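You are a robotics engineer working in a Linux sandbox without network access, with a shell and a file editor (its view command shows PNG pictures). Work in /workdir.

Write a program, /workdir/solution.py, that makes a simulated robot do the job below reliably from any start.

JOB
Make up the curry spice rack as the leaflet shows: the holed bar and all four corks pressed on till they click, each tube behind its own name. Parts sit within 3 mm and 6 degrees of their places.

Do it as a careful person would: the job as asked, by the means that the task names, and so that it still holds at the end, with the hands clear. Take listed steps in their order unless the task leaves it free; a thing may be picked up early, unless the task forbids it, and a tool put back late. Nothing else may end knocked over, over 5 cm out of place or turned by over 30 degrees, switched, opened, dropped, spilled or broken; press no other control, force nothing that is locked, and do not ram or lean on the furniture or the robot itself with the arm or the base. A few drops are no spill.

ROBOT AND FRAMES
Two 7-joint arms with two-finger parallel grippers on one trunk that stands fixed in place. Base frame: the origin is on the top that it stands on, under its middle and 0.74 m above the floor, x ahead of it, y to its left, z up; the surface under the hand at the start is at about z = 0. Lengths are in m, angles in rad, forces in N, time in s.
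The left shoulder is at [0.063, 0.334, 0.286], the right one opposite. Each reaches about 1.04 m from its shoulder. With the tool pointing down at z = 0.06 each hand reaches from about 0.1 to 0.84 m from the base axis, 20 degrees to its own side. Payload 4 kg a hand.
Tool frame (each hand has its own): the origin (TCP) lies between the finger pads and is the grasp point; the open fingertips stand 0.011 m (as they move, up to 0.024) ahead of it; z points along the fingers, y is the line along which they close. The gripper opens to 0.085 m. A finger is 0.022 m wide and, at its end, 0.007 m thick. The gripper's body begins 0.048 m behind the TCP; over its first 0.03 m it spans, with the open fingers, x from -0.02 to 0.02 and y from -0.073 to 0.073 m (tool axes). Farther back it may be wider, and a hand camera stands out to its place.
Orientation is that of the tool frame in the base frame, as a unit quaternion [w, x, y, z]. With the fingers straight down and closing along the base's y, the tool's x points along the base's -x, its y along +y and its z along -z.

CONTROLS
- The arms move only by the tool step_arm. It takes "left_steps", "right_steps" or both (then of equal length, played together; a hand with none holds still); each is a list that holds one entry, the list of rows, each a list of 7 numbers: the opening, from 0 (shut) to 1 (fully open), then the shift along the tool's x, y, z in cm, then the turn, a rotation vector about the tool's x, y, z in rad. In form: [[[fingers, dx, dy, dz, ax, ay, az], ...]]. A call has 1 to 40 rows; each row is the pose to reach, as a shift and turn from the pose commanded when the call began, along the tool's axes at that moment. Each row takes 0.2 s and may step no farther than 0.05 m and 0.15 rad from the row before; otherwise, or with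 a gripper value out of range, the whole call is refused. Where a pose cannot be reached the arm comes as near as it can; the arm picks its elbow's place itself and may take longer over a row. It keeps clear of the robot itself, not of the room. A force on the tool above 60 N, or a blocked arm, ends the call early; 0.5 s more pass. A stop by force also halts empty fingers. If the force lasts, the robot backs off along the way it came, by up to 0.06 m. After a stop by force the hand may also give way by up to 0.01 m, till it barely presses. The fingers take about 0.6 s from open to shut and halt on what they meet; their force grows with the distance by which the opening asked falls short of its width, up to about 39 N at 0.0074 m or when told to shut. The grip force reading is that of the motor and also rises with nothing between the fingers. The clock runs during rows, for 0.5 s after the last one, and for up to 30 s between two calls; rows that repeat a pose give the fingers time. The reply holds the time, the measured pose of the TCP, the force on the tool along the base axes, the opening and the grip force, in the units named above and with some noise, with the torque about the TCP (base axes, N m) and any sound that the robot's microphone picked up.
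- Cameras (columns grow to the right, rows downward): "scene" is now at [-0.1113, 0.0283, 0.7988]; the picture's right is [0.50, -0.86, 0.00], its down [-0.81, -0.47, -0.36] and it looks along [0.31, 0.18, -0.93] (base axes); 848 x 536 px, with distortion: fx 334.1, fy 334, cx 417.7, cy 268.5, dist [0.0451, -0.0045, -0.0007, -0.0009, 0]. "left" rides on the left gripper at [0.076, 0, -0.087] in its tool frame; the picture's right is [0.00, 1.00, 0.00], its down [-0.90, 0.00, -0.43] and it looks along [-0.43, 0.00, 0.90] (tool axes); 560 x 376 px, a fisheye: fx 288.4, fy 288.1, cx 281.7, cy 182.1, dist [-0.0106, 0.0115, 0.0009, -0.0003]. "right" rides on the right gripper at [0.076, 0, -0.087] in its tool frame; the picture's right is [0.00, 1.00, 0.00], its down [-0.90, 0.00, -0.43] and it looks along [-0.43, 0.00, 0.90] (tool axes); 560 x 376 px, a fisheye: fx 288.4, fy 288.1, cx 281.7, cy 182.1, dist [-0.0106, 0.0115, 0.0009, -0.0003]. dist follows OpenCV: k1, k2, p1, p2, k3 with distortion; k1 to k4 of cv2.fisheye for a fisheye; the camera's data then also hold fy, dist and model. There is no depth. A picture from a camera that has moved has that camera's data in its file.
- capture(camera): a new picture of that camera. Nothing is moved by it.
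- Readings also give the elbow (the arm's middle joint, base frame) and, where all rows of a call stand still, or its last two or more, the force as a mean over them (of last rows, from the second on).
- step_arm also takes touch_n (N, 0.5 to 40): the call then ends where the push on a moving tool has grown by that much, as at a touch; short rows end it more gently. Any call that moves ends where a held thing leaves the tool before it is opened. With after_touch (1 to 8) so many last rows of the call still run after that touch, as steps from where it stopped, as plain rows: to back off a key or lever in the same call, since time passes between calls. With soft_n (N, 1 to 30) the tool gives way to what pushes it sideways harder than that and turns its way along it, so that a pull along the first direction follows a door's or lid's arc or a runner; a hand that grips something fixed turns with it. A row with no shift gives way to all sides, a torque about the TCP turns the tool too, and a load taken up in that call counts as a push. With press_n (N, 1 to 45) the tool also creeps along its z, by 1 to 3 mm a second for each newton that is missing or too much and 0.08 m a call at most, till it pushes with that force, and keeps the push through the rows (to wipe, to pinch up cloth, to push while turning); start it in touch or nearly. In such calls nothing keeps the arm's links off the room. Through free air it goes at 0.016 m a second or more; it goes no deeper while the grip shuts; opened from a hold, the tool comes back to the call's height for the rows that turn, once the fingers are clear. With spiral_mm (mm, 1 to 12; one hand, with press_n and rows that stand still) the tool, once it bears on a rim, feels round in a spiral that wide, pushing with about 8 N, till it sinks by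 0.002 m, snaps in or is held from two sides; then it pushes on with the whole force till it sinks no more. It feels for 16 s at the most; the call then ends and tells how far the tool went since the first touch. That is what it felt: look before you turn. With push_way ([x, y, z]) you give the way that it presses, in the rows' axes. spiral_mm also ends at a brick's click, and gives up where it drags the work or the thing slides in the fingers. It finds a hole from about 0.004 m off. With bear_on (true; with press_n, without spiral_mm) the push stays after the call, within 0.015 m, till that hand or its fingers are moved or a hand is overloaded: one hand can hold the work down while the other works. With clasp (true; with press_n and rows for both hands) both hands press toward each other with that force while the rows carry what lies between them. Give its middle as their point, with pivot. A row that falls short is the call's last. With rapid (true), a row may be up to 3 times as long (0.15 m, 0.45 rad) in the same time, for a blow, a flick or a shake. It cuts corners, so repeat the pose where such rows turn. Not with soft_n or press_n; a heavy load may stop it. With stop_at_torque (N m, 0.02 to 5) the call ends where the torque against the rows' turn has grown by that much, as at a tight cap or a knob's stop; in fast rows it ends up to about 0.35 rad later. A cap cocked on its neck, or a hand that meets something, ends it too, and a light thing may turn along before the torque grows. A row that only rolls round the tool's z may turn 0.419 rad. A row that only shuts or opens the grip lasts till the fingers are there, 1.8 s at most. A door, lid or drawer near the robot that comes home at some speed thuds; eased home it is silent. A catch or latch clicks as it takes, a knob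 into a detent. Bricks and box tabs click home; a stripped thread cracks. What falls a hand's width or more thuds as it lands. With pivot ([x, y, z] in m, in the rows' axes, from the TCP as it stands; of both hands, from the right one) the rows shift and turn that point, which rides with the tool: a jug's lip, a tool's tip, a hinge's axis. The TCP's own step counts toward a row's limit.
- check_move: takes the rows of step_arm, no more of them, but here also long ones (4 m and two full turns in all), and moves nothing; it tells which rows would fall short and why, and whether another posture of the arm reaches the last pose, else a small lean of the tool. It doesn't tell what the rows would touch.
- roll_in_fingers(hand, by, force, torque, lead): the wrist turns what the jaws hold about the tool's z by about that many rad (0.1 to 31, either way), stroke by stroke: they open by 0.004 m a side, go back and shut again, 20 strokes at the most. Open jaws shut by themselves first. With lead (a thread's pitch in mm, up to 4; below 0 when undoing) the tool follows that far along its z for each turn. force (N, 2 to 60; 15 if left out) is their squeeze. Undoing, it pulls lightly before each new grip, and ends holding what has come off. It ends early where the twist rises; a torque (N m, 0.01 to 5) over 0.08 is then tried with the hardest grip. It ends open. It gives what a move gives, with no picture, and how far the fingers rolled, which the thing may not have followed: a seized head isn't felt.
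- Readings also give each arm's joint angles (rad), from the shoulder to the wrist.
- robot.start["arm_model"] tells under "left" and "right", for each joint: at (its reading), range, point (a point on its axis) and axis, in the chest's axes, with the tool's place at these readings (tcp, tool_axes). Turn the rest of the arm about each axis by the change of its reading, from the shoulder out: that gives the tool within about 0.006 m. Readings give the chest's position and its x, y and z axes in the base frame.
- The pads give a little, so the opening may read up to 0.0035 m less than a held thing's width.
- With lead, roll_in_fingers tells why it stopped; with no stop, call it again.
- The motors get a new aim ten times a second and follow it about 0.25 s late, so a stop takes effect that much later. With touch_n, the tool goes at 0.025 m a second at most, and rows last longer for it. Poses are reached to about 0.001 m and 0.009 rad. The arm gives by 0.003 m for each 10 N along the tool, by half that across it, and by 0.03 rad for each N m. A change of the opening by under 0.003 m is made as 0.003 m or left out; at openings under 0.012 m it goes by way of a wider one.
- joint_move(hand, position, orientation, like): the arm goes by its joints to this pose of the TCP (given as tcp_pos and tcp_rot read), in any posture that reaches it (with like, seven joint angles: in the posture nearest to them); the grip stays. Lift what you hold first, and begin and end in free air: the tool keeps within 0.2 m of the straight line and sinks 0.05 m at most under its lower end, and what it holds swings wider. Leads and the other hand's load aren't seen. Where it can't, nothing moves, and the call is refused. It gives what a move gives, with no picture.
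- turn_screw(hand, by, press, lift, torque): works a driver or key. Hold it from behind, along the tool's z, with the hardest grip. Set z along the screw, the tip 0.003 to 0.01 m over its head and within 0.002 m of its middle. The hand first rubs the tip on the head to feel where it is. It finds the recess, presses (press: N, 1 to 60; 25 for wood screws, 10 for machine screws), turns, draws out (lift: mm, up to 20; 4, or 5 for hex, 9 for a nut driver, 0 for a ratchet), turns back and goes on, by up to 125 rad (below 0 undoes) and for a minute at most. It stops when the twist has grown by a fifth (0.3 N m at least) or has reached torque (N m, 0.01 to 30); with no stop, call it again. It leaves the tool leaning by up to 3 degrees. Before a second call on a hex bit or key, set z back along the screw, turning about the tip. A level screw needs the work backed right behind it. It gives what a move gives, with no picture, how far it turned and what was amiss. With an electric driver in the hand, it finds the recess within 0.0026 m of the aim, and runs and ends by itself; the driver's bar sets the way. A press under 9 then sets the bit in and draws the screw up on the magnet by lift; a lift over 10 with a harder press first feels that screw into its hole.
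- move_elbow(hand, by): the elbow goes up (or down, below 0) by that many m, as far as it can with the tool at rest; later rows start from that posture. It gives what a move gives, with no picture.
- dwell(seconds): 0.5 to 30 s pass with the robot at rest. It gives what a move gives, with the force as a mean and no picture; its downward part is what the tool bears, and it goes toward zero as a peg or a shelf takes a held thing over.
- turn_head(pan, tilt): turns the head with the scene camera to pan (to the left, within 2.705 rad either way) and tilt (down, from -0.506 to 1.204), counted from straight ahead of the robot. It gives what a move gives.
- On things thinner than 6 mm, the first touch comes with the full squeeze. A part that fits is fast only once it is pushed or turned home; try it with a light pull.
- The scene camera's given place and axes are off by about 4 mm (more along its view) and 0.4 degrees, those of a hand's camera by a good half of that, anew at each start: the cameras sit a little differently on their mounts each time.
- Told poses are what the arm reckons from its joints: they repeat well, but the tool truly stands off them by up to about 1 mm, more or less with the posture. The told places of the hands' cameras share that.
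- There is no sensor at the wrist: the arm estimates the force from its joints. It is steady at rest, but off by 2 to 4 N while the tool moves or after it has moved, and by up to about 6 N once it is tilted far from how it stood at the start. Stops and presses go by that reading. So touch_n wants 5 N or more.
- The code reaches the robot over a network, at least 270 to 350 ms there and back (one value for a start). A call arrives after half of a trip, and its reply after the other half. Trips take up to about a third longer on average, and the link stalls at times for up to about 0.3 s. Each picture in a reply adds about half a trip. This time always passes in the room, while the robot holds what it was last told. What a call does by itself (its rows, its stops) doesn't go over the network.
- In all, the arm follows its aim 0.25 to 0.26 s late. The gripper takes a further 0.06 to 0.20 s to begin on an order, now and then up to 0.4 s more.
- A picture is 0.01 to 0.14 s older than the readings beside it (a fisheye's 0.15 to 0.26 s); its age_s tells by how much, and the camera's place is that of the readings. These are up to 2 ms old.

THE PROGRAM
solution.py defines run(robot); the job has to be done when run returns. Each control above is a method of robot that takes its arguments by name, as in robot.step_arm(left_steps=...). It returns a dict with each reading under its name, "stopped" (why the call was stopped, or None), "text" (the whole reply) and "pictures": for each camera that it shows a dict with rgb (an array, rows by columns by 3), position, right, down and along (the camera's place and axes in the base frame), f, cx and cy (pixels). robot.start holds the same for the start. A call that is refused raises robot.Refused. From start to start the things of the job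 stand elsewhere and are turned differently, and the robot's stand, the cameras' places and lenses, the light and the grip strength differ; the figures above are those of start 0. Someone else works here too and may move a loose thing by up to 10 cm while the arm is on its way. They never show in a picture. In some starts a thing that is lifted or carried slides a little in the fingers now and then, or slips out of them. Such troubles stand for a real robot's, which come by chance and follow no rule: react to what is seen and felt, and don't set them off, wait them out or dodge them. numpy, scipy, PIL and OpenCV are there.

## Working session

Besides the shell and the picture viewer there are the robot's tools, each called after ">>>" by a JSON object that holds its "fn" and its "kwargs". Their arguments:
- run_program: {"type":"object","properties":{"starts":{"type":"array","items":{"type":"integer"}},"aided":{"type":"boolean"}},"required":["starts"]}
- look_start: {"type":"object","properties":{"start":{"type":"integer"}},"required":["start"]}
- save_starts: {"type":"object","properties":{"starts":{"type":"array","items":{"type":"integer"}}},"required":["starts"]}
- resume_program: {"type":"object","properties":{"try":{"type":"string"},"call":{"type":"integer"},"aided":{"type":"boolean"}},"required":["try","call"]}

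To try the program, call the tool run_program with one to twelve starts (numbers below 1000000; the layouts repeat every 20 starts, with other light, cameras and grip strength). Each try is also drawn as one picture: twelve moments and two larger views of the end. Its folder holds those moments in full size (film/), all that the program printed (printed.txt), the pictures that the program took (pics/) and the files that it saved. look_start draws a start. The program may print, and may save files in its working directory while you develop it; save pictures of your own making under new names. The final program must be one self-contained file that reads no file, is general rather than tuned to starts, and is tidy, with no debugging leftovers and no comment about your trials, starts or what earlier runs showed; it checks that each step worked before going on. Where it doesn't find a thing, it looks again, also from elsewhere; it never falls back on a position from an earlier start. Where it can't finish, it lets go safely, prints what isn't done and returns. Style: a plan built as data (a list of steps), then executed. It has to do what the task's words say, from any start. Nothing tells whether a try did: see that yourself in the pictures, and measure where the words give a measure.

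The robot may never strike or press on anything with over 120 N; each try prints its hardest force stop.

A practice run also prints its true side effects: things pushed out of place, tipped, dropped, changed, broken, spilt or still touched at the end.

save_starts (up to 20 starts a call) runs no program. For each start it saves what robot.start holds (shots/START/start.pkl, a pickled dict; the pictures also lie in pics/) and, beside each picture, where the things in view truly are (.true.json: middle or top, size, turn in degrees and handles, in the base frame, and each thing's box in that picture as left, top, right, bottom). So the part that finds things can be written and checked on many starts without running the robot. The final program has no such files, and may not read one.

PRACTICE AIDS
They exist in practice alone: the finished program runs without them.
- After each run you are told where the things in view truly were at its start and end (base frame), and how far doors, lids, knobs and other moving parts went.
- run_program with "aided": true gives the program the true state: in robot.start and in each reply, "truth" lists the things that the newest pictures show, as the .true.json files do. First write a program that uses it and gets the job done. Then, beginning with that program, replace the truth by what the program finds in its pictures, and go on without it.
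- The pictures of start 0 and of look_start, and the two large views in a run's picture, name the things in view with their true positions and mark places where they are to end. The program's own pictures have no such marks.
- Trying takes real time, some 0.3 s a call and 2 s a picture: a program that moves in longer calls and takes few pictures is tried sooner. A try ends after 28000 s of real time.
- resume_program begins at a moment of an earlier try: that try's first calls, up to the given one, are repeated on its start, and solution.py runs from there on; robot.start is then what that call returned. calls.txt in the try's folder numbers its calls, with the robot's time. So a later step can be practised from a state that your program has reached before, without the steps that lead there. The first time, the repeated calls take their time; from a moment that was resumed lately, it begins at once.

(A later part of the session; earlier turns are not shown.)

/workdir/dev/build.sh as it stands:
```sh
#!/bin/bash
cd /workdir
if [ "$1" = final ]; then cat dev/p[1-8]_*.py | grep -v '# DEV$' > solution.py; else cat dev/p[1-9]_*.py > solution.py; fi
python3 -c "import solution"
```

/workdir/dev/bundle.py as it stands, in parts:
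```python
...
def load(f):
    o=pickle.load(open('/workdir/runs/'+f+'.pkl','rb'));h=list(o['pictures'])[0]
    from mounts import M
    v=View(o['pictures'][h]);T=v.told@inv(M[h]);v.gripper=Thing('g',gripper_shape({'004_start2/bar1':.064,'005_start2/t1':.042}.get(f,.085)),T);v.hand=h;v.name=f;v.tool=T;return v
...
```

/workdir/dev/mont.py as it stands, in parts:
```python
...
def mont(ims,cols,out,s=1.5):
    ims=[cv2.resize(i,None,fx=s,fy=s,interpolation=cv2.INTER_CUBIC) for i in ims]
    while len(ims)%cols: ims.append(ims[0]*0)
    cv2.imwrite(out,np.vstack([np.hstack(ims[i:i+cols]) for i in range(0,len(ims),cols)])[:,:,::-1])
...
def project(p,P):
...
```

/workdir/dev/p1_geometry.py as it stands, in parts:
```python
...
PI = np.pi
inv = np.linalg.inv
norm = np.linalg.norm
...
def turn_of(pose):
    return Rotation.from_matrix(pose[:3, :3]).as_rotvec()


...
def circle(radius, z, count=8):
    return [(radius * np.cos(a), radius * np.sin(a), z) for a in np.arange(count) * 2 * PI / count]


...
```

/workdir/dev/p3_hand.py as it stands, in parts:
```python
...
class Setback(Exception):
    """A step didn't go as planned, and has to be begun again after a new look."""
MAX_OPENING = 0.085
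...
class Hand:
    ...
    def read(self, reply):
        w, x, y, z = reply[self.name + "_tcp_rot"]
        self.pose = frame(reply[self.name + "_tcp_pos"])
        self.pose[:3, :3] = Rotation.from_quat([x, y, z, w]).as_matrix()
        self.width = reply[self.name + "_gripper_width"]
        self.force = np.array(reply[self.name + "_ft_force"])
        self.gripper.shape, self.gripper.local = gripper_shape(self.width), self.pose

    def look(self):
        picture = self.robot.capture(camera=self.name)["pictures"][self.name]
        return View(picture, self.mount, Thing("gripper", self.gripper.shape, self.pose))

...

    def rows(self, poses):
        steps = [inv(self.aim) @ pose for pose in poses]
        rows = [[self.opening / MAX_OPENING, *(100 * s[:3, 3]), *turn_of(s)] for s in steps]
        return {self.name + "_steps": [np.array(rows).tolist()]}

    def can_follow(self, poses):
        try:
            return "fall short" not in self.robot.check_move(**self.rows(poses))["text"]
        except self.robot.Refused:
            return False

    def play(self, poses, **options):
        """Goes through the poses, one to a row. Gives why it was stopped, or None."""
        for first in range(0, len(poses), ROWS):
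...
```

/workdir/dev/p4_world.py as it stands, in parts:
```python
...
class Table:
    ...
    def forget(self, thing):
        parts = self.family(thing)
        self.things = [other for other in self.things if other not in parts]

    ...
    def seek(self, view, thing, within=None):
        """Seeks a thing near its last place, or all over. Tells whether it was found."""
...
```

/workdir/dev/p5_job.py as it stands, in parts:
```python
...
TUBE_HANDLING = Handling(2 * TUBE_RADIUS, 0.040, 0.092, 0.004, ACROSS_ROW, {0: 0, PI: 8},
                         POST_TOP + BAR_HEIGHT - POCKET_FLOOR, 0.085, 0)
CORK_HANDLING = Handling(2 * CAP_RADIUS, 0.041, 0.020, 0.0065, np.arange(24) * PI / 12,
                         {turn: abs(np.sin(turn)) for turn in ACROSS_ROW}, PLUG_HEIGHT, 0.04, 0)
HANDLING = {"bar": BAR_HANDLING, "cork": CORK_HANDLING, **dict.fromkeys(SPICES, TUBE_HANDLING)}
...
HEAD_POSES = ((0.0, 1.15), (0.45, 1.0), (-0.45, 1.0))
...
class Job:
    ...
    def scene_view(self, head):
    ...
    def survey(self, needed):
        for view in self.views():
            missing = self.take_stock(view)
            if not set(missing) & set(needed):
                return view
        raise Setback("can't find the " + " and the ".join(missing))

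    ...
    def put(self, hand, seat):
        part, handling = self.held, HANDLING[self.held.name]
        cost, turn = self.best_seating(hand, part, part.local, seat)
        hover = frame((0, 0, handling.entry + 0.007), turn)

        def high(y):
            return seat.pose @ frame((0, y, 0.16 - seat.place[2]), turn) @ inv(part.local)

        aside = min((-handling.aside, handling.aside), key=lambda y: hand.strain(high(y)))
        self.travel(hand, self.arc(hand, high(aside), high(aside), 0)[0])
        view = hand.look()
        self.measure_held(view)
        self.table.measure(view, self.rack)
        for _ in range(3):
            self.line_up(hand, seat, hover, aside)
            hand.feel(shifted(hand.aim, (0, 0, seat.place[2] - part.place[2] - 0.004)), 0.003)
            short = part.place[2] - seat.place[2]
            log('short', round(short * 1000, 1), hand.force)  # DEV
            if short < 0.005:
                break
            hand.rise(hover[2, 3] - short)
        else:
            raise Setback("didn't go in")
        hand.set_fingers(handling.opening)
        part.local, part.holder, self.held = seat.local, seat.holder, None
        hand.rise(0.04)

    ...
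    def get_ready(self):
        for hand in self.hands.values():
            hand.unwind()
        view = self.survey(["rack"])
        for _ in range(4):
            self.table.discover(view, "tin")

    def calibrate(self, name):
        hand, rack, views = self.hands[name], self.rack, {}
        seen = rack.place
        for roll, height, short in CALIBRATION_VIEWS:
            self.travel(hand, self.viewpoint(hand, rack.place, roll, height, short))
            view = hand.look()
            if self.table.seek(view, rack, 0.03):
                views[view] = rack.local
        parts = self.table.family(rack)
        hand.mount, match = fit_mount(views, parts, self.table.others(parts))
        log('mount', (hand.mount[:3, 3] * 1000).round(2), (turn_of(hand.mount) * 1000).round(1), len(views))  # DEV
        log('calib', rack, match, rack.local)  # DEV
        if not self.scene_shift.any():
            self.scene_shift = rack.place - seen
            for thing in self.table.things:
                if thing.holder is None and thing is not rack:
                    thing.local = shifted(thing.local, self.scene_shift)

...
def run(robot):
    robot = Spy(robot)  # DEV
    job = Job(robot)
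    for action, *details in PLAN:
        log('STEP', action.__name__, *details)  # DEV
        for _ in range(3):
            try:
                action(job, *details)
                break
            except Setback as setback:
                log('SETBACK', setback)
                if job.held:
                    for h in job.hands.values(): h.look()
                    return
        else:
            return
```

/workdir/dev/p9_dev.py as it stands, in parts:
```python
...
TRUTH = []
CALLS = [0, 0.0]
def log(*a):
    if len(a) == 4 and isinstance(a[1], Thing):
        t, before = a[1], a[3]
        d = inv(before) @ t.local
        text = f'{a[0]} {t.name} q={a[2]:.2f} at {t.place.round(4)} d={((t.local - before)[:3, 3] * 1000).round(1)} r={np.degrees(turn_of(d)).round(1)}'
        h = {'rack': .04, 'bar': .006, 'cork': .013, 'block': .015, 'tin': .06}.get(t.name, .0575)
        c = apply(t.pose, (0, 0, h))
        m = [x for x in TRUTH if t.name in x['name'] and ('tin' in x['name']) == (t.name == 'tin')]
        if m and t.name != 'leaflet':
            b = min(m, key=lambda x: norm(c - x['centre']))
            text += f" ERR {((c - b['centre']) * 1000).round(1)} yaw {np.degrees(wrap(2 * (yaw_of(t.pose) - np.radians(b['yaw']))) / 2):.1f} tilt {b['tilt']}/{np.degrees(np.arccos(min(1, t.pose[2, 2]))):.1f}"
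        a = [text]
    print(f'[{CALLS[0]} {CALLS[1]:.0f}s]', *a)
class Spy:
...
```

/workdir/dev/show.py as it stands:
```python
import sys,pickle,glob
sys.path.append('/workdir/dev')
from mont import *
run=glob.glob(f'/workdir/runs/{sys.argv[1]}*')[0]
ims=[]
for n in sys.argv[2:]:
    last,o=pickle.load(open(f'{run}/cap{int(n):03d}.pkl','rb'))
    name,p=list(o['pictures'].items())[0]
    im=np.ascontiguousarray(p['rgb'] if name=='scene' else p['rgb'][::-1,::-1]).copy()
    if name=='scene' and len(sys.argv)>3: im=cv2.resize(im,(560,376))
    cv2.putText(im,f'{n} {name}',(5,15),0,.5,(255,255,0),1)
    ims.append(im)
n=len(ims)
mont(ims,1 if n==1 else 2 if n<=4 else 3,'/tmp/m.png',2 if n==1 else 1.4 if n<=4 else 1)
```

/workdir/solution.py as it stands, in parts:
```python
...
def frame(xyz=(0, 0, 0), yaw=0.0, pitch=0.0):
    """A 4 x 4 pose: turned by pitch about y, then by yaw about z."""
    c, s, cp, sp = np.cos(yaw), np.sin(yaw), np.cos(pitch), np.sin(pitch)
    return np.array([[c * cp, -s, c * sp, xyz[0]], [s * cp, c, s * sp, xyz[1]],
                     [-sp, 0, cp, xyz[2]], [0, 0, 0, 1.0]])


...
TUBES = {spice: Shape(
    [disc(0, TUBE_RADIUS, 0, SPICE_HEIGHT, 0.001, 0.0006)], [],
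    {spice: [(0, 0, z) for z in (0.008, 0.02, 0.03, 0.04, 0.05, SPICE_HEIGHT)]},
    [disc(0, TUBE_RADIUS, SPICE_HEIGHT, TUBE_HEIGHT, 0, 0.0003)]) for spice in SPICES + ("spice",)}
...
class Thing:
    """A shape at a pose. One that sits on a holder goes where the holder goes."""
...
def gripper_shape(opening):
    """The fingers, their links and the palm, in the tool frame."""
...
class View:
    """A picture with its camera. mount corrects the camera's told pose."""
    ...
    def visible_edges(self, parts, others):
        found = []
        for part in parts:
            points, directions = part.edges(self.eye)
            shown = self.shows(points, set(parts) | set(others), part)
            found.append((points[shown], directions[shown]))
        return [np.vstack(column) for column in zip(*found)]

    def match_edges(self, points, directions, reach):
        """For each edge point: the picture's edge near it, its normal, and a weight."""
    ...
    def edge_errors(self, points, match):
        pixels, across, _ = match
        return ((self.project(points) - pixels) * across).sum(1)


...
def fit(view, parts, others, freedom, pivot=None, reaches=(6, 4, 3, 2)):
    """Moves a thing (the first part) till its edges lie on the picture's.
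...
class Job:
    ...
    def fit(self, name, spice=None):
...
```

```bash
cd /workdir && cat > dev/inhand.py <<'EOF'
import sys,pickle,glob,numpy as np
from scipy.spatial.transform import Rotation as R
np.set_printoptions(suppress=True,linewidth=200)
for run in sorted(sum([glob.glob(f'/workdir/runs/{a}*') for a in sys.argv[1:]],[])):
    out=[];prev=None
    for f in sorted(glob.glob(run+'/cap*.pkl')):
        l,o=pickle.load(open(f,'rb'));n=list(o['pictures'])[0]
        if n=='scene' or l[n+'_gripper_force']<15 or l[n+'_gripper_width']<.01: continue
        w,x,y,z=l[n+'_tcp_rot'];M=R.from_quat([x,y,z,w]).as_matrix();p=np.array(l[n+'_tcp_pos'])
        t=min(o['truth'],key=lambda t:np.linalg.norm(t['centre']-p))
        v=(M.T@(t['centre']-p)*1000).round().astype(int)
        k=int(f[-7:-4])
        out.append((f"| {t['name'][:4]}@{k} " if prev is None or k-prev>6 else '')+f"{v[0]},{v[2]},{t['tilt']}")
        prev=k
    print(run[-10:],*out)
EOF
python3 dev/inhand.py 007 008; grep -n "seek\|SETBACK" runs/008_start0/printed.txt | sed -n 21,30p | cut -c1-200;  grep -c "no longer" runs/008*/printed.txt
```

```text
007_start2 | hole@41 -1,18,1 -1,17,0 | turm@71 -1,54,0 -1,53,0 | chil@90 -1,54,0 -1,54,0 | cumi@109 0,54,0 0,54,1 1,53,0 | card@130 1,55,0 0,54,1 0,55,1 | cork@151 0,25,0 1,26,0 | cork@176 0,24,0 0,25,0 | cork@202 0,25,0 0,24,0 | cork@226 -1,24,1 0,25,1
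008_start0 | hole@50 2,21,0 1,21,0 | turm@78 11,53,1 12,52,0 | chil@97 -6,54,0 -5,53,0 | cumi@117 6,53,1 7,53,1 7,53,1 7,53,2 7,53,3 7,54,3
008_start1 | hole@41 0,17,0 0,17,0 | turm@66 0,55,0 0,55,0 | chil@85 0,55,0 1,55,0 | cumi@104 0,54,0 0,54,0 | card@123 0,55,0 0,54,0 0,55,1 | cork@152 -1,23,0 -1,24,0 -1,24,1 | cork@181 0,24,0 -1,24,0
008_start3 | hole@41 0,18,1 0,17,1 | turm@71 12,53,0 13,53,0 | chil@90 1,55,1 1,55,0 | cumi@114 -17,50,0 -17,50,0 | card@134 6,54,1 7,54,0 6,54,1 | cork@155 0,25,0 0,24,0 | cork@181 -1,25,0 -1,25,0 | cork@208 0,24,0 -1,24,0 | cork@236 1,25,0 1,25,0
008_start4
008_start5 | hole@40 1,17,0 1,18,0 | turm@65 0,54,0 -1,54,1 -1,54,1 | chil@87 0,55,0 0,55,0 | cumi@107 2,54,0 1,55,0 | card@127 0,55,1 0,54,0 | cork@146 0,23,0 0,24,0 | cork@171 -1,24,0 -1,24,0 | cork@197 0,24,0 -1,24,0 | cork@223 -1,24,0 -1,24,0
008_start6
008_start7 | hole@42 1,18,0 1,18,0 | turm@69 -5,53,0 -5,54,0 | chil@89 2,55,0 1,54,0 | cumi@109 -11,52,0 -11,53,0 | card@129 2,54,0 1,53,1 | cork@148 1,25,0 1,25,0 | cork@174 0,25,0 0,25,0
008_start8
008_start9 | hole@41 0,17,1 1,17,1 | turm@67 1,54,0 0,54,1 | chil@86 -1,54,0 0,54,0 | cumi@107 3,55,1 3,55,1 | card@126 2,54,0 1,54,1 | cork@145 -2,25,0 -1,25,0 | cork@170 2,24,0 2,25,0 | cork@195 0,25,0 0,24,0
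27:[27 82s] seek rack q=0.89 at [0.1017 0.158  0.    ] d=[-0.8 -1.8  0. ] r=[0.  0.  0.1] ERR [-2.3  0.   0. ] yaw -0.2 tilt 0/0.0
28:[29 87s] seek rack q=0.86 at [0.1018 0.1554 0.    ] d=[ 0.1 -2.7  0. ] r=[0.  0.  0.2] ERR [-2.2 -2.6  0. ] yaw 0.0 tilt 0/0.0
34:[37 108s] seek bar q=0.88 at [0.2018 0.4039 0.    ] d=[-39.2  34.8   0. ] r=[0.  0.  0.9] ERR [-0.2 -0.1  0. ] yaw -0.2 tilt 0/0.0
35:[37 108s] SETBACK the bar is no longer where it was
91:[134 314s] SETBACK didn't go in
runs/008_start0/printed.txt:1
runs/008_start1/printed.txt:0
runs/008_start3/printed.txt:0
runs/008_start4/printed.txt:0
runs/008_start5/printed.txt:0
runs/008_start6/printed.txt:0
runs/008_start7/printed.txt:0
runs/008_start8/printed.txt:0
runs/008_start9/printed.txt:0
```

```bash
cd /workdir && python3 - <<'EOF'
p='dev/p3_hand.py'
s=open(p).read()
a=s.index("    def rows(self"); b=s.index("    def can_follow")
s=s[:a]+'''    def rows(self, poses):
        """The poses as rows from the aim, with turns that run on past half a circle."""
        rows, before = [], np.zeros(3)
        for pose in poses:
            step = inv(self.aim) @ pose
            turn = turn_of(step)
            if norm(turn - before) > PI:
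                turn = turn * (1 - 2 * PI / norm(turn))
            rows.append([self.opening / MAX_OPENING, *(100 * step[:3, 3]), *turn])
            before = turn
        return {self.name + "_steps": [np.array(rows).tolist()]}

'''+s[b:]
open(p,'w').write(s)
p='dev/p5_job.py'
s=open(p).read()
s=s.replace("POCKET_FLOOR, 0.085, 0)","POCKET_FLOOR, 0.085, 0.055)").replace("PLUG_HEIGHT, 0.04, 0)","PLUG_HEIGHT, 0.04, 0.055)")
s=s.replace('''        hand, rack, views = self.hands[name], self.rack, {}
''','''        self.survey(["rack"])
        hand, rack, views = self.hands[name], self.rack, {}
''').replace('''            if self.table.seek(view, rack, 0.03):
                views[view] = rack.local
''','''            if not self.table.seek(view, rack, 0.03):
                raise Setback("rack moved")
            views[view] = rack.local
''')
s=s.replace('''                    for h in job.hands.values(): h.look()
                    return
''','''                    h = [h for h in job.hands.values() if h.gripper is job.held.holder][0]
                    h.look()
                    if h.width > 0.01: return
                    job.table.forget(job.held)
                    name, job.held = job.held.name, None
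                    job.scene_view(HEAD_POSES[0])
                    log('DROPPED', [(t['centre'], t['tilt'], t['yaw']) for t in TRUTH if name in t['name'] and 'tin' not in t['name']])
''').replace("        for _ in range(3):\n            try:\n                action","        for _ in range(5):\n            try:\n                action")
open(p,'w').write(s)
p='dev/p9_dev.py'
s=open(p).read()
s=s.replace("    print(f'[{CALLS[0]} {CALLS[1]:.0f}s]', *a)","    with open('log.txt', 'a') as f: print(f'[{CALLS[0]} {CALLS[1]:.0f}s]', *a, file=f)\n    if a[0] in ('SETBACK', 'DROPPED', 'REFUSED'): print(CALLS[0], *[str(x)[:110] for x in a])")
open(p,'w').write(s)
EOF
dev/build.sh
```

```text
(no output)
```

>>> {"fn": "run_program", "kwargs": {"starts": [6,20,21,22,23,25,26,28], "aided": true}}

```text
start 6: the program ran to its end; ended at 566 s after 246 calls; force stops 0; side effects: none; picture: runs/009_start6/film.png
truly, at the start (base frame, m): spice rack middle [0.342, 0.0, 0.04], turned 37.0 degrees; turmeric tube middle [0.274, -0.266, 0.063], turned -127.0 degrees; chilli tube middle [0.337, -0.183, 0.063], turned -127.0 degrees; cumin tube middle [0.242, -0.307, 0.063], turned -127.0 degrees; cardamom tube middle [0.305, -0.224, 0.063], turned -127.0 degrees; holed bar middle [0.372, 0.252, 0.006], turned -87.0 degrees; cork stopper middle [0.179, 0.154, 0.013], turned 77.0 degrees; cork stopper middle [0.304, 0.201, 0.013], turned 51.0 degrees; cork stopper middle [0.17, 0.214, 0.013], turned -59.0 degrees; cork stopper middle [0.199, 0.082, 0.013], turned -82.0 degrees; cumin storage tin middle [0.651, -0.38, 0.06], turned -96.0 degrees; filling block middle [0.29, -0.245, 0.015], turned -127.0 degrees; leaflet middle [0.597, 0.023, 0.133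], turned -84.0 degrees; cardamom storage tin middle [0.652, -0.5, 0.06], turned -96.0 degrees; chilli storage tin middle [0.654, 0.38, 0.06], turned -94.0 degrees
truly, at the end (base frame, m): spice rack middle [0.342, 0.0, 0.04], turned 37.0 degrees; turmeric tube middle [0.296, -0.035, 0.07], turned 37.0 degrees; chilli tube middle [0.327, -0.011, 0.07], turned 37.0 degrees; cumin tube middle [0.357, 0.012, 0.07], turned 48.0 degrees; cardamom tube middle [0.388, 0.035, 0.07], turned 47.0 degrees; holed bar middle [0.342, 0.0, 0.076], turned -143.0 degrees; cork stopper middle [0.388, 0.035, 0.127], turned 46.0 degrees; cork stopper middle [0.327, -0.011, 0.127], turned 24.0 degrees; cork stopper middle [0.357, 0.012, 0.127], turned -98.0 degrees; cork stopper middle [0.296, -0.035, 0.127], turned -104.0 degrees; leaflet middle [0.597, 0.023, 0.133], turned -84.0 degrees; filling block middle [0.29, -0.245, 0.015], turned -127.0 degrees
164 SETBACK the cork is no longer where it was

start 20: the program ran to its end; ended at 381 s after 157 calls; force stops 0; side effects: none; picture: runs/009_start20/film.png
truly, at the start (base frame, m): spice rack middle [0.104, 0.158, 0.04], turned -80.0 degrees; turmeric tube middle [0.156, -0.136, 0.063], turned -116.0 degrees; chilli tube middle [0.203, -0.043, 0.063], turned -116.0 degrees; cumin tube middle [0.133, -0.183, 0.063], turned -116.0 degrees; cardamom tube middle [0.18, -0.09, 0.063], turned -116.0 degrees; holed bar middle [0.241, 0.369, 0.006], turned 168.0 degrees; cork stopper middle [0.197, 0.167, 0.013], turned -166.0 degrees; cork stopper middle [0.288, 0.159, 0.013], turned -63.0 degrees; cork stopper middle [0.204, 0.074, 0.013], turned -134.0 degrees; cork stopper middle [0.286, 0.235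, 0.013], turned -91.0 degrees; leaflet middle [0.475, 0.104, 0.133], turned -87.0 degrees; chilli storage tin middle [0.504, 0.53, 0.06], turned -94.0 degrees; cumin storage tin middle [0.501, -0.23, 0.06], turned -96.0 degrees; turmeric storage tin middle [0.513, 0.65, 0.06], turned -85.0 degrees; cardamom storage tin middle [0.502, -0.35, 0.06], turned -96.0 degrees; filling block middle [0.168, -0.113, 0.015], turned -116.0 degrees
truly, at the end (base frame, m): spice rack middle [0.105, 0.158, 0.04], turned -80.0 degrees; turmeric tube middle [0.094, 0.214, 0.07], turned -80.0 degrees; chilli tube middle [0.101, 0.175, 0.07], turned -80.0 degrees; cumin tube middle [0.108, 0.139, 0.07], turned -80.0 degrees; cardamom tube middle [0.18, -0.09, 0.063], turned -116.0 degrees; holed bar middle [0.105, 0.158, 0.076], turned 100.0 degrees; cork stopper middle [0.197, 0.167, 0.013], turned -166.0 degrees; cork stopper middle [0.288, 0.159, 0.013], turned -63.0 degrees; cork stopper middle [0.204, 0.074, 0.013], turned -134.0 degrees; cork stopper middle [0.286, 0.235, 0.013], turned -91.0 degrees; filling block middle [0.168, -0.113, 0.015], turned -116.0 degrees; leaflet middle [0.475, 0.104, 0.133], turned -87.0 degrees; cumin storage tin middle [0.501, -0.23, 0.06], turned -96.0 degrees; cardamom storage tin middle [0.502, -0.35, 0.06], turned -96.0 degrees
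129 SETBACK the block is no longer where it was
136 SETBACK the block is no longer where it was
143 SETBACK the block is no longer where it was
150 SETBACK the block is no longer where it was
157 SETBACK the block is no longer where it was

start 21: the program ran to its end; ended at 256 s after 105 calls; force stops 0; side effects: none; picture: runs/009_start21/film.png
truly, at the start (base frame, m): spice rack middle [0.252, 0.053, 0.04], turned 140.0 degrees; turmeric tube middle [0.359, -0.207, 0.063], turned -100.0 degrees; chilli tube middle [0.377, -0.104, 0.063], turned -100.0 degrees; cumin tube middle [0.35, -0.258, 0.063], turned -100.0 degrees; cardamom tube middle [0.368, -0.156, 0.063], turned -100.0 degrees; holed bar middle [0.406, 0.207, 0.006], turned 91.0 degrees; cork stopper middle [0.174, 0.258, 0.013], turned 113.0 degrees; cork stopper middle [0.287, 0.306, 0.013], turned -124.0 degrees; cork stopper middle [0.294, 0.181, 0.013], turned -157.0 degrees; cork stopper middle [0.314, 0.416, 0.013], turned -157.0 degrees; chilli storage tin middle [0.654, 0.48, 0.06], turned -94.0 degrees; leaflet middle [0.592, 0.051, 0.133], turned -84.0 degrees; filling block middle [0.363, -0.181, 0.015], turned -100.0 degrees; turmeric storage tin middle [0.663, 0.6, 0.06], turned -85.0 degrees; cumin storage tin middle [0.651, -0.28, 0.06], turned -96.0 degrees
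truly, at the end (base frame, m): spice rack middle [0.251, 0.053, 0.04], turned 140.0 degrees; turmeric tube middle [0.294, 0.016, 0.07], turned 140.0 degrees; chilli tube middle [0.377, -0.104, 0.063], turned -100.0 degrees; cumin tube middle [0.35, -0.258, 0.063], turned -100.0 degrees; cardamom tube middle [0.368, -0.156, 0.063], turned -100.0 degrees; holed bar middle [0.251, 0.053, 0.076], turned 140.0 degrees; cork stopper middle [0.174, 0.258, 0.013], turned 113.0 degrees; cork stopper middle [0.287, 0.306, 0.013], turned -124.0 degrees; cork stopper middle [0.294, 0.181, 0.013], turned -157.0 degrees; cork stopper middle [0.314, 0.416, 0.013], turned -157.0 degrees; filling block middle [0.363, -0.181, 0.015], turned -100.0 degrees; leaflet middle [0.592, 0.051, 0.133], turned -84.0 degrees; cumin storage tin middle [0.651, -0.28, 0.06], turned -96.0 degrees; cardamom storage tin middle [0.652, -0.4, 0.06], turned -96.0 degrees
81 SETBACK the block is no longer where it was
86 SETBACK the block is no longer where it was
93 SETBACK the block is no longer where it was
98 SETBACK the block is no longer where it was
105 SETBACK the block is no longer where it was

start 22: the program ran to its end; ended at 561 s after 249 calls; force stops 0; side effects: none; picture: runs/009_start22/film.png
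truly, at the start (base frame, m): spice rack middle [0.307, 0.115, 0.04], turned -90.0 degrees; turmeric tube middle [0.381, -0.208, 0.063], turned -57.0 degrees; chilli tube middle [0.325, -0.121, 0.063], turned -57.0 degrees; cumin tube middle [0.409, -0.252, 0.063], turned -57.0 degrees; cardamom tube middle [0.353, -0.165, 0.063], turned -57.0 degrees; holed bar middle [0.37, 0.369, 0.006], turned 11.0 degrees; cork stopper middle [0.18, 0.066, 0.013], turned 61.0 degrees; cork stopper middle [0.343, 0.265, 0.013], turned -104.0 degrees; cork stopper middle [0.213, 0.229, 0.013], turned -169.0 degrees; cork stopper middle [0.428, 0.186, 0.013], turned -40.0 degrees; filling block middle [0.367, -0.187, 0.015], turned -57.0 degrees; leaflet middle [0.622, 0.121, 0.133], turned -87.0 degrees; cumin storage tin middle [0.651, -0.28, 0.06], turned -96.0 degrees; cardamom storage tin middle [0.652, -0.4, 0.06], turned -96.0 degrees; chilli storage tin middle [0.654, 0.48, 0.06], turned -94.0 degrees
truly, at the end (base frame, m): spice rack middle [0.277, 0.157, 0.04], turned -89.0 degrees; turmeric tube middle [0.276, 0.214, 0.07], turned -88.0 degrees; chilli tube middle [0.277, 0.176, 0.07], turned -89.0 degrees; cumin tube middle [0.277, 0.137, 0.07], turned -89.0 degrees; cardamom tube middle [0.279, 0.099, 0.07], turned -89.0 degrees; holed bar middle [0.277, 0.157, 0.076], turned -89.0 degrees; cork stopper middle [0.277, 0.176, 0.127], turned 3.0 degrees; cork stopper middle [0.277, 0.137, 0.127], turned 167.0 degrees; cork stopper middle [0.279, 0.099, 0.127], turned 103.0 degrees; cork stopper middle [0.276, 0.214, 0.127], turned -53.0 degrees; filling block middle [0.367, -0.187, 0.015], turned -57.0 degrees; leaflet middle [0.622, 0.121, 0.133], turned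 -87.0 degrees
11 SETBACK rack moved
29 SETBACK rack moved

start 23: the program ran to its end; ended at 536 s after 239 calls; force stops 0; side effects: none; picture: runs/009_start23/film.png
truly, at the start (base frame, m): spice rack middle [0.35, -0.024, 0.04], turned 114.0 degrees; turmeric tube middle [0.209, -0.238, 0.063], turned -80.0 degrees; chilli tube middle [0.191, -0.136, 0.063], turned -80.0 degrees; cumin tube middle [0.217, -0.29, 0.063], turned -80.0 degrees; cardamom tube middle [0.2, -0.187, 0.063], turned -80.0 degrees; holed bar middle [0.318, 0.281, 0.006], turned -80.0 degrees; cork stopper middle [0.42, 0.172, 0.013], turned 90.0 degrees; cork stopper middle [0.144, 0.245, 0.013], turned 125.0 degrees; cork stopper middle [0.18, 0.035, 0.013], turned -143.0 degrees; cork stopper middle [0.153, 0.11, 0.013], turned -93.0 degrees; leaflet middle [0.63, 0.035, 0.133], turned -90.0 degrees; cumin storage tin middle [0.651, -0.38, 0.06], turned -96.0 degrees; cardamom storage tin middle [0.652, -0.5, 0.06], turned -96.0 degrees; chilli storage tin middle [0.654, 0.38, 0.06], turned -94.0 degrees; filling block middle [0.204, -0.213, 0.015], turned -80.0 degrees
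truly, at the end (base frame, m): spice rack middle [0.35, -0.024, 0.04], turned 113.0 degrees; turmeric tube middle [0.372, -0.077, 0.07], turned 113.0 degrees; chilli tube middle [0.357, -0.042, 0.07], turned 114.0 degrees; cumin tube middle [0.342, -0.007, 0.07], turned 113.0 degrees; cardamom tube middle [0.327, 0.029, 0.07], turned 113.0 degrees; holed bar middle [0.35, -0.024, 0.076], turned -67.0 degrees; cork stopper middle [0.372, -0.077, 0.127], turned 69.0 degrees; cork stopper middle [0.327, 0.029, 0.127], turned -108.0 degrees; cork stopper middle [0.357, -0.042, 0.127], turned -119.0 degrees; cork stopper middle [0.342, -0.007, 0.127], turned -112.0 degrees; leaflet middle [0.63, 0.035, 0.133], turned -90.0 degrees; filling block middle [0.204, -0.213, 0.015], turned -80.0 degrees

start 25: the program ran to its end; ended at 285 s after 124 calls; force stops 0; side effects: none; picture: runs/009_start25/film.png
truly, at the start (base frame, m): spice rack middle [0.354, 0.029, 0.04], turned -47.0 degrees; turmeric tube middle [0.237, -0.253, 0.063], turned -125.0 degrees; chilli tube middle [0.297, -0.168, 0.063], turned -125.0 degrees; cumin tube middle [0.208, -0.296, 0.063], turned -125.0 degrees; cardamom tube middle [0.267, -0.21, 0.063], turned -125.0 degrees; holed bar middle [0.403, 0.256, 0.006], turned -87.0 degrees; cork stopper middle [0.177, 0.048, 0.013], turned -97.0 degrees; cork stopper middle [0.317, 0.205, 0.013], turned -15.0 degrees; cork stopper middle [0.462, 0.234, 0.013], turned -82.0 degrees; cork stopper middle [0.466, 0.16, 0.013], turned 175.0 degrees; cumin storage tin middle [0.651, -0.33, 0.06], turned -96.0 degrees; leaflet middle [0.61, 0.019, 0.133], turned -90.0 degrees; cardamom storage tin middle [0.652, -0.45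, 0.06], turned -96.0 degrees; filling block middle [0.252, -0.232, 0.015], turned -125.0 degrees; chilli storage tin middle [0.654, 0.43, 0.06], turned -94.0 degrees
truly, at the end (base frame, m): spice rack middle [0.354, 0.029, 0.04], turned -47.0 degrees; turmeric tube middle [0.315, 0.07, 0.07], turned -47.0 degrees; chilli tube middle [0.297, -0.168, 0.063], turned -125.0 degrees; cumin tube middle [0.208, -0.296, 0.063], turned -125.0 degrees; cardamom tube middle [0.267, -0.21, 0.063], turned -125.0 degrees; holed bar middle [0.354, 0.029, 0.076], turned -46.0 degrees; cork stopper middle [0.177, 0.048, 0.013], turned -97.0 degrees; cork stopper middle [0.317, 0.205, 0.013], turned -15.0 degrees; cork stopper middle [0.462, 0.234, 0.013], turned -82.0 degrees; cork stopper middle [0.466, 0.16, 0.013], turned 175.0 degrees; filling block middle [0.252, -0.232, 0.015], turned -125.0 degrees; leaflet middle [0.61, 0.019, 0.133], turned -90.0 degrees; cumin storage tin middle [0.651, -0.33, 0.06], turned -96.0 degrees
41 SETBACK the left hand didn't get through: stopped in row 3 (left hand): the held thing left the tool; the commanded po
44 DROPPED [([0.404, 0.256, 0.006], 0, -90.0)]
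96 SETBACK the block is no longer where it was
103 SETBACK the block is no longer where it was
110 SETBACK the block is no longer where it was
117 SETBACK the block is no longer where it was
124 SETBACK the block is no longer where it was

start 26: the program ran to its end; ended at 538 s after 242 calls; force stops 0; side effects: none; picture: runs/009_start26/film.png
truly, at the start (base frame, m): spice rack middle [0.342, 0.0, 0.04], turned 37.0 degrees; turmeric tube middle [0.274, -0.266, 0.063], turned -127.0 degrees; chilli tube middle [0.337, -0.183, 0.063], turned -127.0 degrees; cumin tube middle [0.242, -0.307, 0.063], turned -127.0 degrees; cardamom tube middle [0.305, -0.224, 0.063], turned -127.0 degrees; holed bar middle [0.372, 0.252, 0.006], turned -87.0 degrees; cork stopper middle [0.179, 0.154, 0.013], turned 77.0 degrees; cork stopper middle [0.304, 0.201, 0.013], turned 51.0 degrees; cork stopper middle [0.17, 0.214, 0.013], turned -59.0 degrees; cork stopper middle [0.199, 0.082, 0.013], turned -82.0 degrees; filling block middle [0.29, -0.245, 0.015], turned -127.0 degrees; leaflet middle [0.597, 0.023, 0.133], turned -84.0 degrees; cumin storage tin middle [0.651, -0.38, 0.06], turned -96.0 degrees; chilli storage tin middle [0.654, 0.38, 0.06], turned -94.0 degrees
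truly, at the end (base frame, m): spice rack middle [0.343, 0.001, 0.04], turned 37.0 degrees; turmeric tube middle [0.297, -0.033, 0.07], turned 36.0 degrees; chilli tube middle [0.328, -0.01, 0.07], turned 37.0 degrees; cumin tube middle [0.359, 0.013, 0.07], turned 36.0 degrees; cardamom tube middle [0.389, 0.036, 0.07], turned 37.0 degrees; holed bar middle [0.343, 0.001, 0.076], turned -143.0 degrees; cork stopper middle [0.328, -0.01, 0.127], turned 39.0 degrees; cork stopper middle [0.359, 0.013, 0.127], turned 27.0 degrees; cork stopper middle [0.389, 0.036, 0.127], turned -98.0 degrees; cork stopper middle [0.297, -0.033, 0.127], turned -105.0 degrees; leaflet middle [0.597, 0.023, 0.133], turned -84.0 degrees; filling block middle [0.29, -0.245, 0.015], turned -127.0 degrees

start 28: the program ran to its end; ended at 267 s after 121 calls; force stops 0; side effects: spice cumin is still touched; picture: runs/009_start28/film.png
truly, at the start (base frame, m): spice rack middle [0.234, 0.087, 0.04], turned -163.0 degrees; turmeric tube middle [0.414, -0.297, 0.063], turned -85.0 degrees; chilli tube middle [0.404, -0.193, 0.063], turned -85.0 degrees; cumin tube middle [0.419, -0.349, 0.063], turned -85.0 degrees; cardamom tube middle [0.409, -0.245, 0.063], turned -85.0 degrees; holed bar middle [0.323, 0.269, 0.006], turned -96.0 degrees; cork stopper middle [0.093, 0.216, 0.013], turned -130.0 degrees; cork stopper middle [0.291, -0.03, 0.013], turned -100.0 degrees; cork stopper middle [0.326, -0.123, 0.013], turned 10.0 degrees; cork stopper middle [0.211, -0.072, 0.013], turned 112.0 degrees; leaflet middle [0.548, 0.101, 0.133], turned -91.0 degrees; filling block middle [0.411, -0.271, 0.015], turned -85.0 degrees; cumin storage tin middle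 [0.651, -0.38, 0.06], turned -96.0 degrees; cardamom storage tin middle [0.652, -0.5, 0.06], turned -96.0 degrees
truly, at the end (base frame, m): spice rack middle [0.229, 0.105, 0.05], turned -163.0 degrees; turmeric tube middle [0.28, 0.134, 0.077], turned -163.0 degrees; chilli tube middle [0.244, 0.123, 0.077], turned -163.0 degrees; cumin tube middle [0.218, 0.081, 0.13], turned -169.0 degrees; cardamom tube middle [0.409, -0.245, 0.063], turned -85.0 degrees; holed bar middle [0.225, 0.119, 0.083], turned -163.0 degrees; cork stopper middle [0.093, 0.216, 0.013], turned -130.0 degrees; cork stopper middle [0.291, -0.03, 0.013], turned -100.0 degrees; cork stopper middle [0.326, -0.123, 0.013], turned 10.0 degrees; cork stopper middle [0.211, -0.072, 0.013], turned 112.0 degrees; leaflet middle [0.548, 0.101, 0.133], turned -91.0 degrees; filling block middle [0.411, -0.271, 0.015], turned -85.0 degrees
120 SETBACK didn't go in
```

```bash
cd /workdir && python3 dev/inhand.py 009; tail -32 runs/009_start28/log.txt | cut -c1-190; python3 dev/show.py 009_start28 103 105 110 115 2>&1 | tail -1; ls runs/009_start28/*.pkl | tail -8
```

```text
09_start20 | hole@45 1,21,0 1,21,0 | turm@73 12,52,1 12,52,1 12,53,1 | chil@94 -7,54,0 -7,54,1 | cumi@114 5,54,1 6,53,1
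09_start21 | hole@44 -1,17,0 0,17,0 | turm@68 0,54,0 1,54,0
09_start22 | hole@55 0,17,0 1,17,0 | turm@80 0,54,0 0,54,0 | chil@100 0,54,1 -1,54,1 | cumi@119 1,54,1 1,53,0 | card@138 1,54,0 2,54,0 | cork@157 0,25,0 1,24,0 | cork@181 0,24,0 0,24,0 | cork@208 0,24,0 0,24,0 | cork@239 2,24,0 2,24,0
09_start23 | hole@43 -1,17,0 -1,17,0 | turm@68 -1,55,0 -1,55,0 | chil@87 0,54,1 0,54,1 | cumi@107 -1,55,0 -1,55,0 | card@127 -1,55,1 -1,54,1 | cork@146 0,23,0 0,24,0 | cork@172 0,26,0 -1,25,0 | cork@197 0,27,0 0,27,0 | cork@226 3,24,1 3,24,1
09_start25 | hole@56 1,18,0 1,17,0 | turm@83 0,56,1 -1,55,1
09_start26 | hole@42 -1,17,0 0,17,0 -1,17,0 | turm@74 -1,54,0 0,54,1 | chil@93 0,55,0 0,54,1 | cumi@113 1,56,0 1,55,0 | card@133 0,55,0 0,55,0 | cork@152 0,24,0 1,24,0 | cork@177 0,24,0 0,25,0 | cork@202 0,25,0 0,25,0 | cork@229 0,25,0 0,25,0
09_start28 | hole@43 -1,17,1 -2,17,1 | turm@67 1,54,1 0,54,1 | chil@86 1,54,1 1,55,1 | cumi@105 0,70,1 1,71,1 1,70,1 2,71,1 1,71,1
009_start6 | hole@42 1,17,0 0,16,0 | turm@68 0,54,0 0,55,1 | chil@87 1,55,1 1,55,0 | cumi@107 1,54,0 1,54,0 | card@127 0,55,0 0,54,0 | cork@146 0,25,0 1,25,0 | cork@178 0,24,0 0,23,0 | cork@203 1,24,1 0,25,0 1,28,0 | cork@235 1,24,0 0,23,0
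[69 158s] refine rack q=0.85 at [0.2331 0.088  0.    ] d=[-0.   0.6  0. ] r=[0.  0.  0.1] ERR [-0.9  1.  -0. ] yaw 0.5 tilt 0/0.0
[69 158s] off [ 0.6  0.8 -0.2] [ 0.003  0.005 -0.002]
[71 167s] short -0.7 [ 0.  -0.4 -0.5]
[73 170s] STEP fit tube chilli
[76 179s] grasp right 0.64 [0.38 0.37 0.12 0.89 0.  ] [ 1.15  0.46  0.12 -1.24  0.  ] True
[78 185s] refine block q=0.74 at [ 0.411  -0.2699  0.    ] d=[ 0.1 -0.1  0. ] r=[ 0.   0.  -0.1] ERR [0.  1.1 0. ] yaw 0.7 tilt 0/0.0
[80 187s] refine block q=0.76 at [ 0.411  -0.2701  0.    ] d=[-0.  -0.2  0. ] r=[0. 0. 0.] ERR [0.  0.9 0. ] yaw 0.7 tilt 0/0.0
[86 199s] held chilli q=0.70 at [0.2676 0.0412 0.1586] d=[-0.5  0.2  0.4] r=[ 0.2 -0.4  0. ] ERR [-0.9  1.  -0.9] yaw 0.5 tilt 1/0.9
[86 199s] refine rack q=0.87 at [0.2334 0.0877 0.    ] d=[ 0.3 -0.3  0. ] r=[ 0.   0.  -0.3] ERR [-0.6  0.7 -0. ] yaw 0.2 tilt 0/0.0
[88 201s] held chilli q=0.72 at [0.2673 0.0398 0.0889] d=[ 0.1 -0.   0.1] r=[0.1 0.2 0. ] ERR [-0.7  1.1 -0.6] yaw 0.0 tilt 1/0.3
[88 201s] refine rack q=0.84 at [0.2337 0.088  0.    ] d=[0.3 0.3 0. ] r=[0.  0.  0.1] ERR [-0.3  1.  -0. ] yaw 0.2 tilt 0/0.0
[88 201s] off [ 1.1  1.  -0.1] [ 0.006 -0.001 -0.004]
[90 210s] short -0.7 [-0.4 -0.4 -0.3]
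[92 212s] STEP fit tube cumin
[95 221s] grasp right 0.77 [-0.05  0.36  0.12  1.32  0.  ] [ 1.21  0.44  0.12 -1.31  0.  ] True
[97 228s] refine block q=0.69 at [ 0.4102 -0.2693  0.    ] d=[-0.8  0.8  0. ] r=[0. 0. 0.] ERR [-0.8  1.7  0. ] yaw 0.8 tilt 0/0.0
[99 230s] refine block q=0.74 at [ 0.4101 -0.2696  0.    ] d=[-0.1 -0.3  0. ] r=[0.  0.  0.1] ERR [-0.9  1.4  0. ] yaw 0.9 tilt 0/0.0
[105 242s] held cumin q=0.47 at [0.2285 0.0296 0.1584] d=[-2.   0.2  0.1] r=[ 0.1 -0.5  0. ] ERR [-0.8  0.8 15.9] yaw 6.7 tilt 1/0.8
[105 242s] refine rack q=0.82 at [0.2341 0.0876 0.    ] d=[ 0.4 -0.4  0. ] r=[ 0.   0.  -0.5] ERR [-0.9  0.6 -0. ] yaw -0.3 tilt 0/0.0
[107 245s] held cumin q=0.47 at [0.2329 0.0283 0.0889] d=[ 1.  -0.3  0.1] r=[-0.1 -0.1 -0. ] ERR [-1.2  1.5 16.4] yaw 5.4 tilt 1/0.2
[107 245s] refine rack q=0.81 at [0.234  0.0876 0.    ] d=[-0.1 -0.   0. ] r=[0.  0.  0.5] ERR [-1.   0.6 -0. ] yaw 0.2 tilt 0/0.0
[107 245s] off [-0.4  1.3 -0.1] [ 0.004  0.    -0.014]
[109 250s] short 47.7 [ 0.  -1.6  0.3]
[112 252s] held cumin q=0.47 at [0.2318 0.0307 0.089 ] d=[ 0.   0.6 -0. ] r=[0.1 0.  0. ] ERR [-1.3  1.4 15.5] yaw 6.3 tilt 1/0.2
[112 252s] refine rack q=0.78 at [0.2336 0.0878 0.    ] d=[-0.4  0.2  0. ] r=[ 0.  0. -0.] ERR [-0.4  0.8 -0. ] yaw 0.2 tilt 0/0.0
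[112 252s] off [-0.4 -1.  -0. ] [-0.003  0.002  0.001]
[114 258s] short 48.0 [ 0.8 -1.2  1.2]
[117 260s] held cumin q=0.47 at [0.23   0.0297 0.0886] d=[-1.6 -0.3 -0. ] r=[0. 0. 0.] ERR [-3.2  0.4 16.1] yaw 6.1 tilt 1/0.4
[117 260s] refine rack q=0.78 at [0.2337 0.088  0.    ] d=[0.  0.2 0. ] r=[0.  0.  0.1] ERR [-0.3  1.  -0. ] yaw 0.3 tilt 0/0.0
[117 260s] off [ 1.8 -0.5 -0.4] [-0.004  0.005 -0.002]
[119 266s] short 47.8 [-0.1 -2.3  0.8]
[120 267s] SETBACK didn't go in
FileNotFoundError: [Errno 2] No such file or directory: '/workdir/runs/009_start28/cap103.pkl'
runs/009_start28/cap094.pkl
runs/009_start28/cap097.pkl
runs/009_start28/cap099.pkl
runs/009_start28/cap105.pkl
runs/009_start28/cap107.pkl
runs/009_start28/cap112.pkl
runs/009_start28/cap117.pkl
runs/009_start28/cap121.pkl
```

```bash
cd /workdir && grep -B6 -m1 "SETBACK the block" runs/009_start2[015]/log.txt | cut -c1-230; grep -h "short [0-9]\{2\}\|short [5-9]" runs/009*/log.txt | grep -v CHECK; grep -h CHECK runs/009*/log.txt | cut -c1-170
```

```text
runs/009_start20/log.txt-[116 274s] off [ 0.3 -0.5 -0.9] [-0.002 -0.013  0.006]
runs/009_start20/log.txt-[118 283s] short -0.7 [-0.1  0.7  0.8]
runs/009_start20/log.txt-[120 286s] STEP fit tube cardamom
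runs/009_start20/log.txt-[125 301s] grasp right 0.62 [ 1.11  0.27  0.12 -0.4   0.  ] [ 1.45  0.43  0.12 -0.1   0.  ] True
runs/009_start20/log.txt-[127 309s] refine block q=0.87 at [ 0.168  -0.1131  0.    ] d=[ 0.3 -0.4  0. ] r=[ 0.  0. -0.] ERR [ 0.  -0.1  0. ] yaw -0.1 tilt 0/0.0
runs/009_start20/log.txt-[129 310s] seek block q=0.79 at [ 0.1676 -0.1129  0.    ] d=[-0.5  0.2  0. ] r=[0. 0. 0.] ERR [-0.4  0.1  0. ] yaw -0.1 tilt 0/0.0
runs/009_start20/log.txt:[129 310s] SETBACK the block is no longer where it was
--
runs/009_start21/log.txt-[70 165s] off [-0.7  0.1 -0.4] [-0.004  0.009  0.001]
runs/009_start21/log.txt-[72 174s] short 0.6 [ 1.  -2.1  1.3]
runs/009_start21/log.txt-[74 176s] STEP fit tube chilli
runs/009_start21/log.txt-[77 184s] grasp right 1.17 [0.62 0.39 0.12 0.38 0.  ] [ 1.06  0.42  0.12 -2.16  0.  ] True
runs/009_start21/log.txt-[79 191s] refine block q=0.73 at [ 0.363  -0.1815  0.    ] d=[ 0.2 -0.2  0. ] r=[0. 0. 0.] ERR [-0.  -0.5  0. ] yaw -0.0 tilt 0/0.0
runs/009_start21/log.txt-[81 193s] seek block q=0.40 at [ 0.363  -0.1815  0.    ] d=[0. 0. 0.] r=[0. 0. 0.] ERR [-0.  -0.5  0. ] yaw -0.0 tilt 0/0.0
runs/009_start21/log.txt:[81 193s] SETBACK the block is no longer where it was
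--
runs/009_start25/log.txt-[85 190s] off [-0.  -0.  -0.8] [ 0.004 -0.006 -0.005]
runs/009_start25/log.txt-[87 199s] short 0.3 [0.7 0.  1.2]
runs/009_start25/log.txt-[89 202s] STEP fit tube chilli
runs/009_start25/log.txt-[92 209s] grasp right 0.37 [ 0.61  0.29  0.12 -0.05  0.  ] [0.93 0.47 0.12 1.   0.  ] True
runs/009_start25/log.txt-[94 217s] refine block q=0.76 at [ 0.2518 -0.232   0.    ] d=[ 0.8 -1.2  0. ] r=[0. 0. 0.] ERR [-0.2 -0.   0. ] yaw 0.1 tilt 0/0.0
runs/009_start25/log.txt-[96 219s] seek block q=0.45 at [ 0.2512 -0.2327  0.    ] d=[-0.6 -0.7  0. ] r=[0. 0. 0.] ERR [-0.8 -0.7  0. ] yaw 0.1 tilt 0/0.0
runs/009_start25/log.txt:[96 219s] SETBACK the block is no longer where it was
[46 113s] short 7.8 [-0.7  1.1  0.3]
[109 250s] short 47.7 [ 0.  -1.6  0.3]
[114 258s] short 48.0 [ 0.8 -1.2  1.2]
[119 266s] short 47.8 [-0.1 -2.3  0.8]
[207 494s] short 5.4 [1.4 1.7 2. ]
[214 487s] CHECK right hand would fall short: row 12, 13, 14 (row 12: the arm would meet the other arm; short by 0.006 m and 0.0 rad; another posture of the arm reaches t
```

```bash
cd /workdir && cat > dev/ov.py <<'EOF'
import sys,pickle,glob,re
sys.path.append('/workdir/dev');sys.path.append('/workdir')
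from solution import *
from mont import mont
np.set_printoptions(suppress=True,linewidth=200)
def mounts(run):
    f=run+'/log.txt'
    import os
    t=open(f if os.path.exists(f) else run+'/printed.txt').read()
    ms=[np.array((a+' '+b).split(),float)/1000 for a,b in re.findall(r'mount \[(.*?)\] \[(.*?)\]',t)]
    return dict(zip(('left','right'),map(twist,ms)))
def load(run,n):
    run=glob.glob(f'/workdir/runs/{run}')[0] if run[0]!='/' else run
    l,o=pickle.load(open(f'{run}/cap{n:03d}.pkl','rb'));h=list(o['pictures'])[0]
    w,x,y,z=l[h+'_tcp_rot'];T=frame(l[h+'_tcp_pos']);T[:3,:3]=Rotation.from_quat([x,y,z,w]).as_matrix()
    v=View(o['pictures'][h],mounts(run)[h],Thing('gripper',gripper_shape(l[h+'_gripper_width']),T))
    return v,o.get('truth'),l,h
def overlay(v,parts,others=(),s=5,box=None,draw=True):
    P,D=v.visible_edges(parts,others);m=v.match_edges(P,D,2);e=v.edge_errors(P,m);px=v.project(P)
    im=cv2.resize(v.lens['rgb'],None,fx=s,fy=s,interpolation=cv2.INTER_CUBIC)
    if draw:
      for p,ok in zip(px,(abs(e)<.9)&(m[2]>0)):
        cv2.circle(im,tuple(((p+.5)*s-.5).round().astype(int).tolist()),1,(0,255,0) if ok else (255,0,255),-1)
    c=(px.min(0)+px.max(0))/2;w,h=box or (100,200)
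    im=cv2.getRectSubPix(im,(w*s,h*s),tuple((c*s).round().tolist()))
    return np.ascontiguousarray(im[::-1,::-1])
EOF
python3 - <<'EOF'
import sys;sys.path.append('/workdir/dev')
from ov import *
ims=[]
for run,n,sp in [('009_start28',69,'turmeric'),('009_start28',88,'chilli'),('009_start28',107,'cumin'),('009_start6',129,'cardamom')]:
    v,tr,l,h=load(run,n)
    c=[t for t in tr if t['name']==sp+' tube'][0]['centre']
    t=Thing(sp,TUBES[sp],frame(np.array(c)-(0,0,.0575)))
    print(fit(v,[t],[],(.001,.001,.0005,.01,.01,0)),t.place-c)
    ims.append(overlay(v,[t],box=(84,200)))
mont(ims,4,'/tmp/m.png',1)
EOF
```

```text
0.6825396825396826 [-0.00017625  0.0003885  -0.05757798]
0.6528925619834711 [-0.00039153  0.00068014 -0.05754548]
0.6115107913669064 [-0.00163703  0.00082593 -0.05729019]
0.631578947368421 [-0.00120144 -0.00059523 -0.05767475]
```

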